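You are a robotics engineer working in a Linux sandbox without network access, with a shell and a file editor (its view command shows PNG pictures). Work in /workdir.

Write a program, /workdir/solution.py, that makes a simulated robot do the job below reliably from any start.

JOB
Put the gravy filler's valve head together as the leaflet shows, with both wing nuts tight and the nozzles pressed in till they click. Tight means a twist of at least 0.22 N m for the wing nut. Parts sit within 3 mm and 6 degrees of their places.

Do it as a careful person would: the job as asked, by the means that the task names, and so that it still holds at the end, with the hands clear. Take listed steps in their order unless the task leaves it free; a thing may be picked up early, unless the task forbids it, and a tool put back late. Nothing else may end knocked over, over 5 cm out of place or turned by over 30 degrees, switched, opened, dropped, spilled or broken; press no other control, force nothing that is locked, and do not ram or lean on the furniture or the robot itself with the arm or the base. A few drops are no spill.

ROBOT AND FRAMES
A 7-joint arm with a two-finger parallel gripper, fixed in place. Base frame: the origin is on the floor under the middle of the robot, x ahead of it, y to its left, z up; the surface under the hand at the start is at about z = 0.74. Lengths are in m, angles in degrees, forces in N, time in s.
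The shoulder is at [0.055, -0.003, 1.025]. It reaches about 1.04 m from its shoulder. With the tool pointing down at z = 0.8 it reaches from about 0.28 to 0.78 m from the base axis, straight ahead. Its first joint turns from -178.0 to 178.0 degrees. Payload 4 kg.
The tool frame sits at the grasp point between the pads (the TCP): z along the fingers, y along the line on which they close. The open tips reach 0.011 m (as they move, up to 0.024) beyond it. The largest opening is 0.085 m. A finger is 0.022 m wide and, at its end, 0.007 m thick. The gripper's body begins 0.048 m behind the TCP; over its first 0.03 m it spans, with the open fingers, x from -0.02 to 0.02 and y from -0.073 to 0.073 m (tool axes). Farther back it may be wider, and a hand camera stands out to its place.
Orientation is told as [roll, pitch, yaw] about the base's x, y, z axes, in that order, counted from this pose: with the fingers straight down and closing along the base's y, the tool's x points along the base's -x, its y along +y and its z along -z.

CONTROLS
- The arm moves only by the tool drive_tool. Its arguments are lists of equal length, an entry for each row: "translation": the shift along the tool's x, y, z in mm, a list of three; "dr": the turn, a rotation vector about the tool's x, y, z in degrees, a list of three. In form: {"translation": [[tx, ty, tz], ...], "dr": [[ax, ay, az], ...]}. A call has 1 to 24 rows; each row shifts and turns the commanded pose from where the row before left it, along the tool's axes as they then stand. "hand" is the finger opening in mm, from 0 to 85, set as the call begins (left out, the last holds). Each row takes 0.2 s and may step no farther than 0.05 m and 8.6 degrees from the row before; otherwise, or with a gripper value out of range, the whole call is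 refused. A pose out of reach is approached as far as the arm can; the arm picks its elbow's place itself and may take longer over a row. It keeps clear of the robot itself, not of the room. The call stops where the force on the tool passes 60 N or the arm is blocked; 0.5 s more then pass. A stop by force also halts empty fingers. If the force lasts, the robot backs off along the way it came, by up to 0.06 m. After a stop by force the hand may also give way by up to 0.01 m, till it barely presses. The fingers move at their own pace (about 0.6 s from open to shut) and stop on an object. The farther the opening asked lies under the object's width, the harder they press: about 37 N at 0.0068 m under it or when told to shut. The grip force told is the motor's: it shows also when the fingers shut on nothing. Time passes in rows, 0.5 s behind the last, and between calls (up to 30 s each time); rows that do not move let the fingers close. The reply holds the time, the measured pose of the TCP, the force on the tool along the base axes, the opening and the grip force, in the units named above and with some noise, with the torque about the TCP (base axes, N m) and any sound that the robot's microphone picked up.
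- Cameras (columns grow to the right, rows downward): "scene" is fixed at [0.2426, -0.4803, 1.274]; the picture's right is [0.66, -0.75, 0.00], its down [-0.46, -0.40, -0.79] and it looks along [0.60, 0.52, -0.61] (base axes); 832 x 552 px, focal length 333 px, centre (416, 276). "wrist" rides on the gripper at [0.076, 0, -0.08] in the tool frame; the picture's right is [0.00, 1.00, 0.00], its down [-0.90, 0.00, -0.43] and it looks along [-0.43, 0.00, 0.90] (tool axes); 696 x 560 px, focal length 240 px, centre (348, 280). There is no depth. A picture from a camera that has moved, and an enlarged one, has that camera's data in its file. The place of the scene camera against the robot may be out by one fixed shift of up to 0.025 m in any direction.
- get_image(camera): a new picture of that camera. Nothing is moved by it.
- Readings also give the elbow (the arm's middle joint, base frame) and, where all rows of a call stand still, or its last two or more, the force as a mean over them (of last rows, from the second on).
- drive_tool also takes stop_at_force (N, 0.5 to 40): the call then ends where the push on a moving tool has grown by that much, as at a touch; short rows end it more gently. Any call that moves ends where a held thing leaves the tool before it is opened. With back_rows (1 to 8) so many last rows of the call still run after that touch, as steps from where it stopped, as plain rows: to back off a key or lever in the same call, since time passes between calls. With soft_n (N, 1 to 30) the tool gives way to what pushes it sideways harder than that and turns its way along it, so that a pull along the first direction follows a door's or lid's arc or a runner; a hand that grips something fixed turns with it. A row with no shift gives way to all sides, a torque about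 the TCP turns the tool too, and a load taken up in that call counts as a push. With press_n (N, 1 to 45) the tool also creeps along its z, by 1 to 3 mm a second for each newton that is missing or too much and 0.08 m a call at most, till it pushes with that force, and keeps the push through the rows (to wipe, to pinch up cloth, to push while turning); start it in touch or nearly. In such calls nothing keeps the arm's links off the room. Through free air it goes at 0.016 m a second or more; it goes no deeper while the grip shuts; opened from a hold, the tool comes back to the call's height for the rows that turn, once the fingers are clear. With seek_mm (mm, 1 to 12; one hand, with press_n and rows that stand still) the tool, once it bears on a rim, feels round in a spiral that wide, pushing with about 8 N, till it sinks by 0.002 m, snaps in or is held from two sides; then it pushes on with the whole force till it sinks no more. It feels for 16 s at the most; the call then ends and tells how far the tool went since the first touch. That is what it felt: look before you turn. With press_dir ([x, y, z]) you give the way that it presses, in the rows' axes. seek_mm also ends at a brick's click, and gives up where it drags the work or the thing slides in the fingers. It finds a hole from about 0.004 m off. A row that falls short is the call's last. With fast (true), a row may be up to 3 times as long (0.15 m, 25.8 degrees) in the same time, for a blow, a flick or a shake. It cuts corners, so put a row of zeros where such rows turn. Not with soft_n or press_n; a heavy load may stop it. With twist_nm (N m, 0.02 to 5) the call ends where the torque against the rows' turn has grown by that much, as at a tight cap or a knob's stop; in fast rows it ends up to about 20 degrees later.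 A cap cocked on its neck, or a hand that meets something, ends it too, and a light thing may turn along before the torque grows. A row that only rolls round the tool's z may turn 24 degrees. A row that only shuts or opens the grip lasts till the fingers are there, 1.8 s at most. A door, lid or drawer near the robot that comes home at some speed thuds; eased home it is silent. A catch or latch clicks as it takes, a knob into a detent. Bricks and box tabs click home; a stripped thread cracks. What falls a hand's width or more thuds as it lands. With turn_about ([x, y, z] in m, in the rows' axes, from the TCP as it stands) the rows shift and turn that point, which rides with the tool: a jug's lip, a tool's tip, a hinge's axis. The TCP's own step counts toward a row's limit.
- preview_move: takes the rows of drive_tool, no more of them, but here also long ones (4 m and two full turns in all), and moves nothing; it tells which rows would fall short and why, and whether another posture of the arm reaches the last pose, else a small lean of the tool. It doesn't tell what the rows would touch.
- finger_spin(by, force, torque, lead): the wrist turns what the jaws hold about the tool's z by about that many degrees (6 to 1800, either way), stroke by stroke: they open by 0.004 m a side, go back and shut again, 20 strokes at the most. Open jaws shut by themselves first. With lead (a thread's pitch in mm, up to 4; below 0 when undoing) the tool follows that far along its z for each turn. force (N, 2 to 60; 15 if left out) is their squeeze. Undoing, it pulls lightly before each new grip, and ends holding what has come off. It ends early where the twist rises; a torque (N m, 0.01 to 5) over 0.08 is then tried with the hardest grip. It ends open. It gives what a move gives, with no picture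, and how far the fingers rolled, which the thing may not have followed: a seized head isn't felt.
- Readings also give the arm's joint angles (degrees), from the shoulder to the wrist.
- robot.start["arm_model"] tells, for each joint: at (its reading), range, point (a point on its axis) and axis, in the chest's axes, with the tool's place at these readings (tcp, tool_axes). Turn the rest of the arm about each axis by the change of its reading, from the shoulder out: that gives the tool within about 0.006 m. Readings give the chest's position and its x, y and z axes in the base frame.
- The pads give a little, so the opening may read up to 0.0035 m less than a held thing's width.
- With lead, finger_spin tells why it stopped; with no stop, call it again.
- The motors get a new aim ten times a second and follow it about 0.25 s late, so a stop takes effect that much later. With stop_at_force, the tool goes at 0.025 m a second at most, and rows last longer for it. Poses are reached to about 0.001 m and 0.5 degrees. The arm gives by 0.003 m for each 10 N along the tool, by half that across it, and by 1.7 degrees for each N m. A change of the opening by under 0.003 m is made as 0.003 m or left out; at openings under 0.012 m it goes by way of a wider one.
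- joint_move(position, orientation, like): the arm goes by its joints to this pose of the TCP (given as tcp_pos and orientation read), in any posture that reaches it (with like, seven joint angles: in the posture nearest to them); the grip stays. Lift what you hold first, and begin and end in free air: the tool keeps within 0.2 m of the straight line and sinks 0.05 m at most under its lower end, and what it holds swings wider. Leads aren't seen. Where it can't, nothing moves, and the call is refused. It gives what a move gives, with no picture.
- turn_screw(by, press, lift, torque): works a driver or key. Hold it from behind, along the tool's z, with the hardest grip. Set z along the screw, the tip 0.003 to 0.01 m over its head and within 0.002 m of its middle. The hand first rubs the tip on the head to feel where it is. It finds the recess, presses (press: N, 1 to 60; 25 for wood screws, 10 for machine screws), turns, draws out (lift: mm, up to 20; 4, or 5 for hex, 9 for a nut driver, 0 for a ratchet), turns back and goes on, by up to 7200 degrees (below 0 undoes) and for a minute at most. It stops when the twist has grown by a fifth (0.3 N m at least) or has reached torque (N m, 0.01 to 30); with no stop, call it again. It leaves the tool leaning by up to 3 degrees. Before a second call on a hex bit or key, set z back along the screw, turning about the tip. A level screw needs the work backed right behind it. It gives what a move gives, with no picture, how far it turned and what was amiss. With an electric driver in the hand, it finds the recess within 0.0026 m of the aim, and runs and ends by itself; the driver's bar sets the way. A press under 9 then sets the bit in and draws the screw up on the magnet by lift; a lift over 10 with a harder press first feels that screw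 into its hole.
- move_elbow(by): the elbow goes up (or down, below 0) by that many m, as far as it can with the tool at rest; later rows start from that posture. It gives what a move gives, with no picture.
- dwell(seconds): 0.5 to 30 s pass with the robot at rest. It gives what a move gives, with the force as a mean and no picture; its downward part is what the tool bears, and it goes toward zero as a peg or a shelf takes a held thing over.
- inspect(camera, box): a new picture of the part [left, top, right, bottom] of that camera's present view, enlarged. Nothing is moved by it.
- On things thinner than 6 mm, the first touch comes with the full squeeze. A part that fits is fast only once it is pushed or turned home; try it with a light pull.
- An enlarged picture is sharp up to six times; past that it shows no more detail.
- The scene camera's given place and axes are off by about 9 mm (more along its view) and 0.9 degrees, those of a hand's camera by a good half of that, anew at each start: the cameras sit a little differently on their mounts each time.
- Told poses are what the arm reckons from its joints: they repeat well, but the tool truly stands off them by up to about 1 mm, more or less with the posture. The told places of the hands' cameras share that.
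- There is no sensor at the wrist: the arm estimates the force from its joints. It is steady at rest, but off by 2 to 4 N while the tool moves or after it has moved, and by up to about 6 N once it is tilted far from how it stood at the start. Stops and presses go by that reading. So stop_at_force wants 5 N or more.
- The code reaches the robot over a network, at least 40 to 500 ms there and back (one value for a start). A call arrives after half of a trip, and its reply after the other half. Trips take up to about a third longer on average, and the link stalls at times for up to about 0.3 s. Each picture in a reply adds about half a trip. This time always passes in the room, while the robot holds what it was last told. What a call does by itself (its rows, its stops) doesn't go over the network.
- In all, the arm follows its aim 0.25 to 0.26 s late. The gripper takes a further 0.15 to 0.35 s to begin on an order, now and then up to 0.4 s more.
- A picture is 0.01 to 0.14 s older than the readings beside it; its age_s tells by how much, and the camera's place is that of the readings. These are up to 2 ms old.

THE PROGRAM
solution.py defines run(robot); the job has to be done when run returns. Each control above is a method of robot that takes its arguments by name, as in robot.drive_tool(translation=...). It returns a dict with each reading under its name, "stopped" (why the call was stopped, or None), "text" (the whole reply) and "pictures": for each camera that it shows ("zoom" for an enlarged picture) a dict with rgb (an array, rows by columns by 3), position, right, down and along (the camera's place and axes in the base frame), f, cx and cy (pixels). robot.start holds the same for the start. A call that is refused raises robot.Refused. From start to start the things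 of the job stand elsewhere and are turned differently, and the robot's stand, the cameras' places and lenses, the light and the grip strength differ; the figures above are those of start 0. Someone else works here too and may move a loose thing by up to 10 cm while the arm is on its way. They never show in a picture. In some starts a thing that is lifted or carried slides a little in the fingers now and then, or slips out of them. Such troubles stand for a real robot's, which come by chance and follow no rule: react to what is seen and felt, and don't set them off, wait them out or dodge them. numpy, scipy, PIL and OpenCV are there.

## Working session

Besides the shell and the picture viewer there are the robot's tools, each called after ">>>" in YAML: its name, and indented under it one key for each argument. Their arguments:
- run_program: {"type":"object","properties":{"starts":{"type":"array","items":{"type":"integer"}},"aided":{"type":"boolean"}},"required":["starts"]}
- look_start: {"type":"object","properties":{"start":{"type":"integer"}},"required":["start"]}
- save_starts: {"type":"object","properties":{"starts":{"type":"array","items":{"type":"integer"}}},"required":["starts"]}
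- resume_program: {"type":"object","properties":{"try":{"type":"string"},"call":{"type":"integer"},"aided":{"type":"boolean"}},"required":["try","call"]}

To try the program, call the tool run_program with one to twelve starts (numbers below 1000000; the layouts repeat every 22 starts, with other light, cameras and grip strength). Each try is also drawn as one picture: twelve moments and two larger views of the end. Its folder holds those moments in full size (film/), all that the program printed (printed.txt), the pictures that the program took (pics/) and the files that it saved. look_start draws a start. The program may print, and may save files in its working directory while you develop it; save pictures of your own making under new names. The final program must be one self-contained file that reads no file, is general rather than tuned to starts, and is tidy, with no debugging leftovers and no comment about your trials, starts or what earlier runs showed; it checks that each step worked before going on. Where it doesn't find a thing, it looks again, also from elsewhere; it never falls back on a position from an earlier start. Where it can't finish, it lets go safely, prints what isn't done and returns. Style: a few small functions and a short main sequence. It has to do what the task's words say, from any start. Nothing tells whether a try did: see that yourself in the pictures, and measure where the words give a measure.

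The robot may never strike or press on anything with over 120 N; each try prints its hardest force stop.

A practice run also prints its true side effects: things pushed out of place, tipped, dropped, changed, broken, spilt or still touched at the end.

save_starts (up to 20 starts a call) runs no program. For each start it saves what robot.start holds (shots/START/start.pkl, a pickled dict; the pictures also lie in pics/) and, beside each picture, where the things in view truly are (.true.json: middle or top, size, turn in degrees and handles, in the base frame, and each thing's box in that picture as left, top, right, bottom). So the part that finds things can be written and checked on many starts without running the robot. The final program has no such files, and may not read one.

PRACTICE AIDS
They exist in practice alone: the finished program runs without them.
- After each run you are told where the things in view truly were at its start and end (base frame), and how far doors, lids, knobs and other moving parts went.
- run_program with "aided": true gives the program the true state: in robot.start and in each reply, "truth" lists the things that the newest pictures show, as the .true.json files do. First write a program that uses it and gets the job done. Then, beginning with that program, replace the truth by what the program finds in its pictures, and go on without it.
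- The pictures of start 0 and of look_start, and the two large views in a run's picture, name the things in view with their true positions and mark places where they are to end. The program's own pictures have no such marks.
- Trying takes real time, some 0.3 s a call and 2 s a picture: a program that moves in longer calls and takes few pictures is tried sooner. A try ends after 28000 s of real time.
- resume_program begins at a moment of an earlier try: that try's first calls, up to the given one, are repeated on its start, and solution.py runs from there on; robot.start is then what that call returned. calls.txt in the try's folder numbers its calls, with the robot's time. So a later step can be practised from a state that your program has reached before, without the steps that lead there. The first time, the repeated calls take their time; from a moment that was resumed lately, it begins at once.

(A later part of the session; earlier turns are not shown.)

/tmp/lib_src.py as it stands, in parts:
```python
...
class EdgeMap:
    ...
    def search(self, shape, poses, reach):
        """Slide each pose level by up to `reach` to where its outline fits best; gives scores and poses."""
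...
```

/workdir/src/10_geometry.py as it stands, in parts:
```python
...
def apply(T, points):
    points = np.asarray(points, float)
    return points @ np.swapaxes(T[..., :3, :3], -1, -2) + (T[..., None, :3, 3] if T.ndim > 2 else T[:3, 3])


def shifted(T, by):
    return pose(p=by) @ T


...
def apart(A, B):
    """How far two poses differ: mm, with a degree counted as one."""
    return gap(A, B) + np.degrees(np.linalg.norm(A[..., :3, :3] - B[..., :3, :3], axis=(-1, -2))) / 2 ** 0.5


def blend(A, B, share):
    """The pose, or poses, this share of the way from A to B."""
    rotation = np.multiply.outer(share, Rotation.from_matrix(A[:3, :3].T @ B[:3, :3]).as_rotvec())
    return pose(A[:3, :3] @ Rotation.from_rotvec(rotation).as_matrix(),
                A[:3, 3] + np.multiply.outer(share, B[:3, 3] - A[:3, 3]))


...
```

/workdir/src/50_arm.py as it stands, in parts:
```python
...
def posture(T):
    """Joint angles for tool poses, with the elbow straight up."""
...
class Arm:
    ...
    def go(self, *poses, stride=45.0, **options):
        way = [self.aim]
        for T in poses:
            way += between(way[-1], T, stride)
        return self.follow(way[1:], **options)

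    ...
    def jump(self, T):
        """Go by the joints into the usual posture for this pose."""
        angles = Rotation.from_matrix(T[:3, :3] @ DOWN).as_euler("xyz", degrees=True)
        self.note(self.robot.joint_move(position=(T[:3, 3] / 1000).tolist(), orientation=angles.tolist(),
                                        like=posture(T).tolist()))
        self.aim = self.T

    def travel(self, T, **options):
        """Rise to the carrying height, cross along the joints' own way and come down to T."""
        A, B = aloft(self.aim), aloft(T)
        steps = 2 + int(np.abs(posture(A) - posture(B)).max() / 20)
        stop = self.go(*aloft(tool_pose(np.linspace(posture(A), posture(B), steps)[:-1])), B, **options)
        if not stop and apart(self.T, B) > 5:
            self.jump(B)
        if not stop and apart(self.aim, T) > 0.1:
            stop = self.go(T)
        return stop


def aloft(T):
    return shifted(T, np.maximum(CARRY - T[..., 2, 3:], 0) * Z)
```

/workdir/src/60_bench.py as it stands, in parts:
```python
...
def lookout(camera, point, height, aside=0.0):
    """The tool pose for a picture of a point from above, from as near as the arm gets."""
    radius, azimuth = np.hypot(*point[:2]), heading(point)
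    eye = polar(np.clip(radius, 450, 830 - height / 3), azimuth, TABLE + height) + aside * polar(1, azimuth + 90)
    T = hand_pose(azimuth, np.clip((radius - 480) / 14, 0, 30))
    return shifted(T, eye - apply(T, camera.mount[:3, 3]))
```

>>> run_program:
  starts: [0,1,2,3]
  aided: true

```text
start 0: the program ran to its end; ended at 189 s after 129 calls; force stops 0; side effects: none; picture: runs/013_start0/film.png
truly, at the start (base frame, m): valve seat middle [0.616, 0.265, 0.769], turned 89.0 degrees; valve seat middle [0.486, 0.42, 0.751], turned -177.0 degrees; valve seat middle [0.744, 0.173, 0.758], turned 67.0 degrees; poppet middle [0.743, 0.445, 0.759], turned -62.0 degrees; poppet middle [0.461, 0.184, 0.759], turned -74.0 degrees; poppet middle [0.441, 0.084, 0.759], turned -107.0 degrees; spring middle [0.771, 0.318, 0.753], turned 102.0 degrees; spring middle [0.491, 0.286, 0.753], turned -49.0 degrees; spring middle [0.761, 0.029, 0.753], turned 95.0 degrees; sight tube middle [0.466, -0.301, 0.783], turned 147.0 degrees; sight tube middle [0.54, -0.429, 0.765], turned 62.0 degrees; sight tube middle [0.595, -0.334, 0.783], turned -101.0 degrees; head cover middle [0.701, 0.013, 0.758], turned 89.0 degrees; wing nut middle [0.766, -0.294, 0.749], turned 98.0 degrees; wing nut middle [0.618, -0.175, 0.752], turned -5.0 degrees; nozzle middle [0.676, -0.174, 0.752], turned 84.0 degrees
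truly, at the end (base frame, m): valve seat middle [0.616, 0.265, 0.769], turned 89.0 degrees; valve seat middle [0.486, 0.42, 0.751], turned -177.0 degrees; valve seat middle [0.744, 0.173, 0.758], turned 67.0 degrees; poppet middle [0.743, 0.445, 0.759], turned -62.0 degrees; poppet middle [0.461, 0.184, 0.759], turned -74.0 degrees; poppet middle [0.441, 0.084, 0.759], turned -107.0 degrees; spring middle [0.771, 0.318, 0.753], turned 102.0 degrees; spring middle [0.491, 0.286, 0.753], turned -49.0 degrees; spring middle [0.761, 0.029, 0.753], turned 95.0 degrees; sight tube middle [0.466, -0.301, 0.783], turned 147.0 degrees; sight tube middle [0.54, -0.429, 0.765], turned 62.0 degrees; sight tube middle [0.595, -0.334, 0.783], turned -101.0 degrees; head cover middle [0.701, 0.013, 0.758], turned 89.0 degrees; wing nut middle [0.766, -0.294, 0.749], turned 98.0 degrees; wing nut middle [0.618, -0.175, 0.752], turned -5.0 degrees; nozzle middle [0.676, -0.174, 0.752], turned 84.0 degrees
err [-0.1 -0.1 -0.9] [0.71 0.62 1.24] 4.3 j3 80.7 body [550.    0.1 740.1] 89.97 [ -5.7   0.9 -13.8] 16

start 1: the program ran to its end; ended at 215 s after 129 calls; force stops 0; side effects: none; picture: runs/013_start1/film.png
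truly, at the start (base frame, m): valve seat middle [0.77, 0.398, 0.751], turned 96.0 degrees; valve seat middle [0.528, 0.274, 0.751], turned -129.0 degrees; valve seat middle [0.473, 0.135, 0.751], turned -153.0 degrees; poppet middle [0.404, 0.571, 0.759], turned -166.0 degrees; poppet middle [0.419, 0.179, 0.759], turned -41.0 degrees; poppet middle [0.741, 0.239, 0.759], turned -16.0 degrees; spring middle [0.661, 0.536, 0.753], turned -17.0 degrees; spring middle [0.65, 0.303, 0.771], turned 32.0 degrees; spring middle [0.548, 0.357, 0.771], turned 162.0 degrees; sight tube middle [0.634, -0.05, 0.76], turned -117.0 degrees; sight tube middle [0.661, -0.158, 0.783], turned -116.0 degrees; sight tube middle [0.62, -0.228, 0.783], turned 98.0 degrees; head cover middle [0.7, 0.085, 0.758], turned 82.0 degrees; wing nut middle [0.463, -0.17, 0.749], turned 25.0 degrees; wing nut middle [0.557, -0.337, 0.767], turned -9.0 degrees; nozzle middle [0.354, -0.23, 0.752], turned -35.0 degrees
truly, at the end (base frame, m): valve seat middle [0.77, 0.398, 0.751], turned 96.0 degrees; valve seat middle [0.528, 0.274, 0.751], turned -129.0 degrees; valve seat middle [0.473, 0.135, 0.751], turned -153.0 degrees; poppet middle [0.404, 0.571, 0.759], turned -166.0 degrees; poppet middle [0.419, 0.179, 0.759], turned -41.0 degrees; poppet middle [0.741, 0.239, 0.759], turned -16.0 degrees; spring middle [0.661, 0.536, 0.753], turned -17.0 degrees; spring middle [0.65, 0.303, 0.771], turned 32.0 degrees; spring middle [0.548, 0.357, 0.771], turned 162.0 degrees; sight tube middle [0.634, -0.05, 0.76], turned -117.0 degrees; sight tube middle [0.661, -0.158, 0.783], turned -116.0 degrees; sight tube middle [0.62, -0.228, 0.783], turned 98.0 degrees; head cover middle [0.7, 0.085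, 0.758], turned 82.0 degrees; wing nut middle [0.463, -0.17, 0.749], turned 25.0 degrees; wing nut middle [0.557, -0.337, 0.767], turned -9.0 degrees; nozzle middle [0.354, -0.23, 0.752], turned -35.0 degrees
err [0.7 0.1 0.3] [0.56 0.54 0.77] 2.7 j3 70.6 body [550.3  99.9 739.9] 89.98 [-2.1 -0.5 -7.1] 16

start 2: the program ran to its end; ended at 168 s after 128 calls; force stops 0; side effects: none; picture: runs/013_start2/film.png
truly, at the start (base frame, m): valve seat middle [0.536, 0.435, 0.769], turned 148.0 degrees; valve seat middle [0.459, 0.313, 0.751], turned -18.0 degrees; valve seat middle [0.458, 0.196, 0.751], turned -76.0 degrees; poppet middle [0.737, 0.25, 0.759], turned -2.0 degrees; poppet middle [0.67, 0.561, 0.759], turned -48.0 degrees; poppet middle [0.736, 0.201, 0.759], turned -169.0 degrees; spring middle [0.746, 0.161, 0.753], turned 34.0 degrees; spring middle [0.486, 0.253, 0.753], turned -44.0 degrees; spring middle [0.473, 0.146, 0.753], turned -151.0 degrees; sight tube middle [0.626, -0.04, 0.76], turned -178.0 degrees; sight tube middle [0.572, -0.161, 0.783], turned 61.0 degrees; sight tube middle [0.49, -0.218, 0.765], turned 55.0 degrees; head cover middle [0.675, 0.1, 0.758], turned -90.0 degrees; wing nut middle [0.617, 0.169, 0.749], turned -148.0 degrees; wing nut middle [0.804, -0.269, 0.749], turned -85.0 degrees; nozzle middle [0.683, -0.054, 0.753], turned 139.0 degrees
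truly, at the end (base frame, m): valve seat middle [0.536, 0.435, 0.769], turned 148.0 degrees; valve seat middle [0.459, 0.313, 0.751], turned -18.0 degrees; valve seat middle [0.458, 0.196, 0.751], turned -76.0 degrees; poppet middle [0.737, 0.25, 0.759], turned -2.0 degrees; poppet middle [0.67, 0.561, 0.759], turned -48.0 degrees; poppet middle [0.736, 0.201, 0.759], turned -169.0 degrees; spring middle [0.746, 0.161, 0.753], turned 34.0 degrees; spring middle [0.473, 0.146, 0.753], turned -151.0 degrees; sight tube middle [0.626, -0.04, 0.76], turned -178.0 degrees; sight tube middle [0.572, -0.161, 0.783], turned 61.0 degrees; sight tube middle [0.49, -0.218, 0.765], turned 55.0 degrees; head cover middle [0.675, 0.1, 0.758], turned -90.0 degrees; wing nut middle [0.617, 0.169, 0.749], turned -148.0 degrees; wing nut middle [0.804, -0.269, 0.749], turned -85.0 degrees; nozzle middle [0.683, -0.054, 0.753], turned 139.0 degrees; nozzle middle [0.816, -0.229, 0.752], turned -16.0 degrees
err [-0.9  0.7  0. ] [1.1  1.06 0.4 ] 4.2 j3 70.1 body [550.  100.8 739.3] 89.95 [ 1.6 -4.8  4.9] 16

start 3: the program ran to its end; ended at 226 s after 135 calls; force stops 0; side effects: none; picture: runs/013_start3/film.png
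truly, at the start (base frame, m): valve seat middle [0.677, 0.338, 0.769], turned -76.0 degrees; valve seat middle [0.614, 0.442, 0.751], turned -169.0 degrees; valve seat middle [0.579, 0.276, 0.769], turned -173.0 degrees; poppet middle [0.567, 0.142, 0.763], turned 4.0 degrees; poppet middle [0.411, 0.222, 0.759], turned 68.0 degrees; poppet middle [0.813, 0.382, 0.759], turned 177.0 degrees; spring middle [0.754, 0.167, 0.753], turned 51.0 degrees; spring middle [0.77, 0.241, 0.753], turned 134.0 degrees; spring middle [0.497, 0.436, 0.753], turned 55.0 degrees; sight tube middle [0.629, -0.329, 0.783], turned 33.0 degrees; sight tube middle [0.801, -0.301, 0.76], turned -82.0 degrees; sight tube middle [0.49, -0.181, 0.765], turned 146.0 degrees; head cover middle [0.717, -0.01, 0.758], turned -106.0 degrees; wing nut middle [0.632, -0.273, 0.767], turned 9.0 degrees; wing nut middle [0.477, -0.077, 0.749], turned 136.0 degrees; nozzle middle [0.416, -0.209, 0.752], turned -56.0 degrees
truly, at the end (base frame, m): valve seat middle [0.677, 0.338, 0.769], turned -76.0 degrees; valve seat middle [0.614, 0.442, 0.751], turned -169.0 degrees; valve seat middle [0.579, 0.276, 0.769], turned -173.0 degrees; poppet middle [0.567, 0.142, 0.763], turned 4.0 degrees; poppet middle [0.411, 0.222, 0.759], turned 68.0 degrees; poppet middle [0.813, 0.382, 0.759], turned 177.0 degrees; spring middle [0.754, 0.167, 0.753], turned 51.0 degrees; spring middle [0.77, 0.241, 0.753], turned 134.0 degrees; spring middle [0.497, 0.436, 0.753], turned 55.0 degrees; sight tube middle [0.629, -0.329, 0.783], turned 33.0 degrees; sight tube middle [0.801, -0.301, 0.76], turned -82.0 degrees; sight tube middle [0.49, -0.181, 0.765], turned 146.0 degrees; head cover middle [0.717, -0.01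, 0.758], turned -106.0 degrees; wing nut middle [0.632, -0.273, 0.767], turned 9.0 degrees; wing nut middle [0.477, -0.077, 0.749], turned 136.0 degrees; nozzle middle [0.416, -0.209, 0.752], turned -56.0 degrees
err [-0.3  0.4 -0.8] [0.76 0.63 1.57] 4.6 j3 77.2 body [550.1  -0.5 740. ] 89.92 [-1.4 -0.7 -1.5] 16
```

```bash
cd /workdir; python3 - <<'EOF'
import re,numpy as np
for d in ('013_start3',):
    L=open(f'runs/{d}/trace.txt').read().split('\n')
    for l in L:
        if 'inspect' in l or not l: continue
        m=re.search(r'^(\d+) w(\d+) t(\d+) (\w+) (\{.*?\}) p(\[.*?\]) o(\[.*?\]).* q(\[.*?\])(.*)',l)
        print(m[1],m[3],m[4][:5],m[5][15:20],m[6],m[7],m[8],m[9][:100])
EOF
```

```text
1 9 joint .47,  [465.1, 54.5, 1127.0] [0.3, 22.1, -173.2] [6, -3, -2, 98, 1, 62, -1]  
2 10 drive  2, ' [466.5, 54.4, 1125.5] [-0.4, 21.8, -173.5] [6, -2, -1, 98, 0, 62, -1]  
4 14 drive  4} [476.0, -3.1, 1015.0] [-0.2, 14.6, 179.6] [2, 7, 3, 107, -1, 51, 1]  
6 18 drive  6} [462.2, -169.8, 945.6] [-0.5, 9.9, 169.7] [-17, 17, 10, 107, -9, 47, 22]  
8 22 drive  13} [422.1, 65.1, 929.5] [0.0, 34.8, 119.5] [86, 33, 69, 120, 6, 42, -87]  
9 23 drive  1} [421.8, 64.7, 910.8] [0.0, 34.8, 119.4] [84, 35, 66, 122, 4, 39, -87]  
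11 28 drive  13} [625.8, -74.9, 959.9] [0.3, -9.9, 49.7] [14, 43, 53, 74, -44, 79, -91]  
13 33 drive  19} [569.9, 0.4, 929.8] [-0.3, -20.2, -179.6] [10, 49, 25, 58, -15, 96, 11]  
14 34 drive  1} [569.1, 0.7, 924.9] [-0.3, -20.2, -179.8] [10, 49, 24, 59, -15, 95, 11]  
16 40 drive  19} [627.1, 74.8, 963.5] [0.0, -9.9, -50.2] [10, 36, -4, 72, 12, 68, 113]  
18 44 drive  13} [420.4, -67.7, 929.0] [-0.2, 35.1, -120.4] [-42, 20, -3, 119, -42, 55, 128]  
19 45 drive  1} [419.5, -66.9, 914.2] [-0.3, 35.1, -120.3] [-42, 22, -3, 120, -43, 53, 130]  
21 50 drive  13} [465.0, 168.6, 950.2] [-0.4, 10.1, -170.3] [52, 19, 36, 107, -13, 48, 0]  
23 54 drive  7} [469.5, 0.3, 1124.9] [-0.3, 21.6, 179.8] [45, -5, 42, 99, 4, 62, -4]  
25 59 drive  13} [187.1, -322.3, 1056.6] [0.1, -0.3, 119.9] [-5, 12, 77, 100, -12, 78, 25]  
27 62 drive  7} [322.7, -186.8, 1057.0] [-0.3, -0.4, 149.8] [27, 3, 67, 103, -3, 76, 11]  
29 66 drive  7} [372.9, -0.0, 1057.8] [0.0, -0.2, 179.8] [45, 0, 46, 104, 0, 76, 1]  
31 68 drive  7} [323.4, 185.8, 1058.7] [-0.3, -0.1, -149.8] [60, 2, 26, 102, -1, 76, -3]  
33 72 drive  7} [188.4, 323.5, 1059.5] [-0.2, 0.1, -120.1] [84, 6, 18, 98, -2, 76, -6]  
35 75 drive  8} [324.9, 558.7, 1042.6] [-0.1, 15.6, -119.9] [75, 32, 18, 66, -10, 68, 2]  
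37 79 drive  8} [522.2, 380.3, 1041.7] [-0.4, 15.9, -144.0] [54, 30, 25, 72, -14, 66, 7]  
39 83 drive  8} [630.4, 133.5, 1039.6] [-0.4, 15.8, -168.3] [32, 29, 32, 75, -19, 65, 12]  
41 86 drive  7} [631.0, -133.8, 1038.6] [-0.4, 15.5, 167.6] [8, 30, 38, 74, -23, 67, 18]  
43 90 drive  8} [521.3, -379.0, 1037.3] [-0.3, 15.3, 143.8] [-16, 33, 44, 72, -29, 69, 23]  
45 94 drive  8} [322.4, -557.4, 1037.1] [-0.2, 15.3, 119.9] [-41, 37, 48, 67, -34, 73, 26]  
47 97 drive  7} [480.8, -467.3, 1026.8] [-0.3, 29.6, 135.6] [-22, 29, 43, 86, -36, 47, 32]  
49 100 drive  7} [612.0, -273.6, 1027.3] [0.0, 29.7, 155.9] [-2, 26, 39, 88, -31, 44, 27]  
51 106 drive  16} [613.9, 271.4, 1030.8] [-0.4, 30.0, -156.2] [46, 25, 28, 88, -19, 41, 13]  
53 109 drive  7} [483.2, 464.7, 1032.9] [-0.3, 30.0, -136.2] [64, 26, 24, 85, -15, 42, 7]  
55 116 drive  24} [589.0, -298.8, 934.5] [0.0, 17.0, 157.9] [-10, 37, 36, 84, -32, 52, 32]  
56 117 drive  2} [553.0, -361.9, 926.1] [-0.3, 16.1, 152.3] [-18, 39, 36, 82, -34, 53, 34]  
57 118 drive  1} [553.5, -361.4, 926.5] [-0.2, 16.1, 152.4] [-17, 39, 36, 82, -34, 53, 34]  
59 121 drive  4} [613.4, -247.4, 927.6] [0.0, 16.2, 152.3] [-1, 39, 39, 84, -31, 51, 19]  
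60 123 drive  1} [613.5, -247.2, 926.5] [-0.2, 16.1, 152.4] [-1, 39, 39, 84, -31, 51, 20]  
62 126 drive  9} [317.2, -231.4, 946.5] [-0.2, -0.1, 153.4] [-4, 15, 47, 114, -13, 57, 31]  
64 129 drive  5} [375.2, -115.2, 946.1] [-0.2, -0.2, 153.3] [16, 13, 44, 116, -11, 56, 6]  
66 132 drive  7} [556.0, -311.3, 927.6] [-0.2, 14.3, 156.7] [-12, 36, 36, 85, -31, 53, 34]  
68 134 drive  4} [607.2, -192.0, 928.8] [0.0, 14.6, 156.5] [4, 36, 37, 87, -28, 51, 17]  
70 137 drive  5} [632.5, -308.0, 927.3] [-0.3, 26.4, 159.1] [-13, 38, 29, 86, -38, 39, 38]  
71 138 drive  1} [633.0, -307.9, 918.8] [-0.3, 26.4, 159.1] [-13, 38, 29, 87, -39, 38, 39]  
73 140 drive  5} [678.6, -186.0, 927.3] [-0.1, 26.4, 159.1] [5, 38, 35, 88, -35, 37, 22]  
74 142 drive  1} [679.2, -185.8, 920.0] [-0.3, 26.5, 159.1] [5, 38, 34, 88, -35, 36, 23]  
76 145 drive  9} [398.1, -216.4, 942.0] [-0.3, 2.9, 159.9] [-2, 20, 42, 108, -18, 56, 32]  
78 148 drive  5} [443.5, -94.3, 942.4] [-0.1, 2.9, 159.9] [18, 19, 41, 109, -15, 55, 10]  
80 150 drive  3} [389.7, -128.3, 946.0] [-0.4, 0.0, 170.9] [10, 15, 40, 113, -12, 57, 26]  
82 152 drive  5} [410.6, -0.3, 947.0] [-0.2, 0.0, 170.9] [30, 14, 37, 113, -10, 56, 3]  
84 156 drive  8} [665.6, -74.8, 927.7] [-0.4, 16.4, 178.8] [8, 37, 28, 82, -27, 50, 26]  
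85 157 drive  1} [665.9, -74.4, 927.2] [-0.4, 16.7, 178.8] [8, 37, 28, 83, -27, 50, 26]  
87 160 drive  4} [667.7, 54.5, 928.9] [-0.4, 16.8, 178.9] [24, 37, 32, 83, -25, 49, 12]  
88 162 drive  1} [667.8, 55.4, 928.5] [-0.4, 16.8, 178.9] [24, 37, 32, 83, -25, 49, 12]  
90 164 drive  3} [687.4, 85.8, 929.2] [-0.4, 20.8, -167.7] [21, 37, 24, 83, -26, 44, 25]  
91 165 drive  1} [687.9, 85.7, 924.5] [-0.4, 20.7, -167.7] [21, 37, 24, 83, -26, 44, 25]  
93 167 drive  4} [659.8, 212.7, 929.5] [-0.2, 20.8, -167.7] [38, 38, 29, 82, -23, 44, 9]  
94 169 drive  1} [659.7, 212.6, 925.5] [-0.4, 20.8, -167.7] [37, 38, 28, 82, -23, 44, 9]  
96 171 drive  6} [517.8, 62.9, 937.9] [-0.5, 7.6, -166.1] [29, 23, 30, 102, -18, 52, 23]  
98 174 drive  4} [486.6, 189.1, 938.9] [-0.1, 7.4, -166.1] [45, 24, 29, 100, -14, 52, 3]  
100 177 drive  6} [682.8, 144.3, 929.3] [-0.5, 23.5, -162.9] [24, 36, 21, 85, -25, 40, 24]  
101 178 drive  1} [682.1, 145.4, 923.8] [-0.5, 23.4, -162.9] [24, 36, 21, 85, -25, 39, 24]  
103 181 drive  5} [643.7, 269.5, 929.9] [-0.5, 23.4, -162.8] [42, 37, 27, 84, -22, 40, 8]  
104 183 drive  1} [643.1, 269.8, 924.3] [-0.5, 23.4, -162.8] [42, 38, 27, 84, -22, 39, 8]  
106 185 drive  3} [666.9, 241.3, 929.8] [-0.5, 29.9, -154.9] [30, 35, 16, 90, -27, 29, 26]  
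107 186 drive  1} [667.6, 241.6, 921.1] [-0.5, 29.9, -155.0] [30, 35, 16, 90, -27, 28, 27]  
109 189 drive  5} [612.6, 358.5, 931.0] [-0.3, 29.9, -155.0] [51, 36, 26, 88, -23, 30, 9]  
110 190 drive  1} [611.4, 358.7, 921.5] [-0.5, 29.9, -154.9] [51, 37, 25, 89, -24, 28, 10]  
112 193 drive  6} [552.3, 191.5, 934.7] [-0.4, 11.6, -154.8] [38, 29, 26, 94, -19, 50, 21]  
114 196 drive  4} [497.8, 308.4, 934.3] [-0.3, 11.5, -154.8] [54, 30, 27, 92, -16, 50, 3]  
116 198 drive  5} [644.8, 248.8, 929.6] [-0.6, 19.8, -153.8] [35, 38, 22, 81, -23, 46, 21]  
117 200 drive  1} [644.9, 248.9, 926.8] [-0.5, 20.0, -153.9] [35, 38, 22, 81, -23, 45, 21]  
119 203 drive  4} [587.4, 364.9, 931.7] [-0.3, 20.0, -154.0] [51, 39, 27, 80, -20, 46, 5]  
120 204 drive  1} [586.8, 365.3, 927.9] [-0.5, 20.0, -153.9] [51, 39, 27, 80, -20, 46, 6]  
122 208 drive  9} [374.5, 128.6, 948.4] [-0.3, 0.0, -151.7] [47, 12, 31, 114, -8, 56, 15]  
124 211 drive  5} [311.9, 241.7, 948.5] [-0.3, 0.0, -151.7] [62, 12, 23, 113, -6, 56, -8]  
126 215 drive  9} [595.9, 349.9, 930.9] [-0.5, 20.1, -144.5] [44, 38, 20, 80, -20, 46, 18]  
127 216 drive  1} [595.9, 349.8, 927.7] [-0.5, 20.0, -144.4] [44, 38, 20, 80, -20, 45, 18]  
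129 219 drive  4} [519.8, 454.7, 932.2] [-0.3, 20.1, -144.6] [59, 39, 23, 78, -16, 46, 2]  
130 221 drive  1} [520.5, 454.3, 929.0] [-0.5, 20.1, -144.5] [59, 39, 22, 78, -17, 46, 2]  
132 223 drive  4} [496.5, 349.7, 934.8] [-0.5, 13.5, -138.9] [51, 31, 20, 89, -16, 49, 16]  
134 225 drive  4} [411.2, 447.3, 934.6] [0.0, 13.2, -138.8] [67, 32, 22, 87, -12, 50, -1]  
```

```bash
cd /workdir; python3 - <<'EOF'
s=open('src/50_arm.py').read()
s=s.replace('''                                        like=posture(T).tolist()))
        self.aim = self.T''','''                                        like=posture(T).tolist()))
        self.aim = T''')
s=s.replace('''        if not stop and apart(self.aim, T) > 0.1:
            stop = self.go(T)
        return stop
''','''        self.aim = blend(self.aim, self.T, 0.2)
        return stop or (self.go(T) if gap(B, T) > 0.1 else None)
''')
open('src/50_arm.py','w').write(s)
s=open('src/60_bench.py').read()
s=s.replace("return shifted(T, eye - apply(T, camera.mount[:3, 3]))","return aloft(shifted(T, eye - apply(T, camera.mount[:3, 3])))")
open('src/60_bench.py','w').write(s)
EOF
```

```text
(no output)
```

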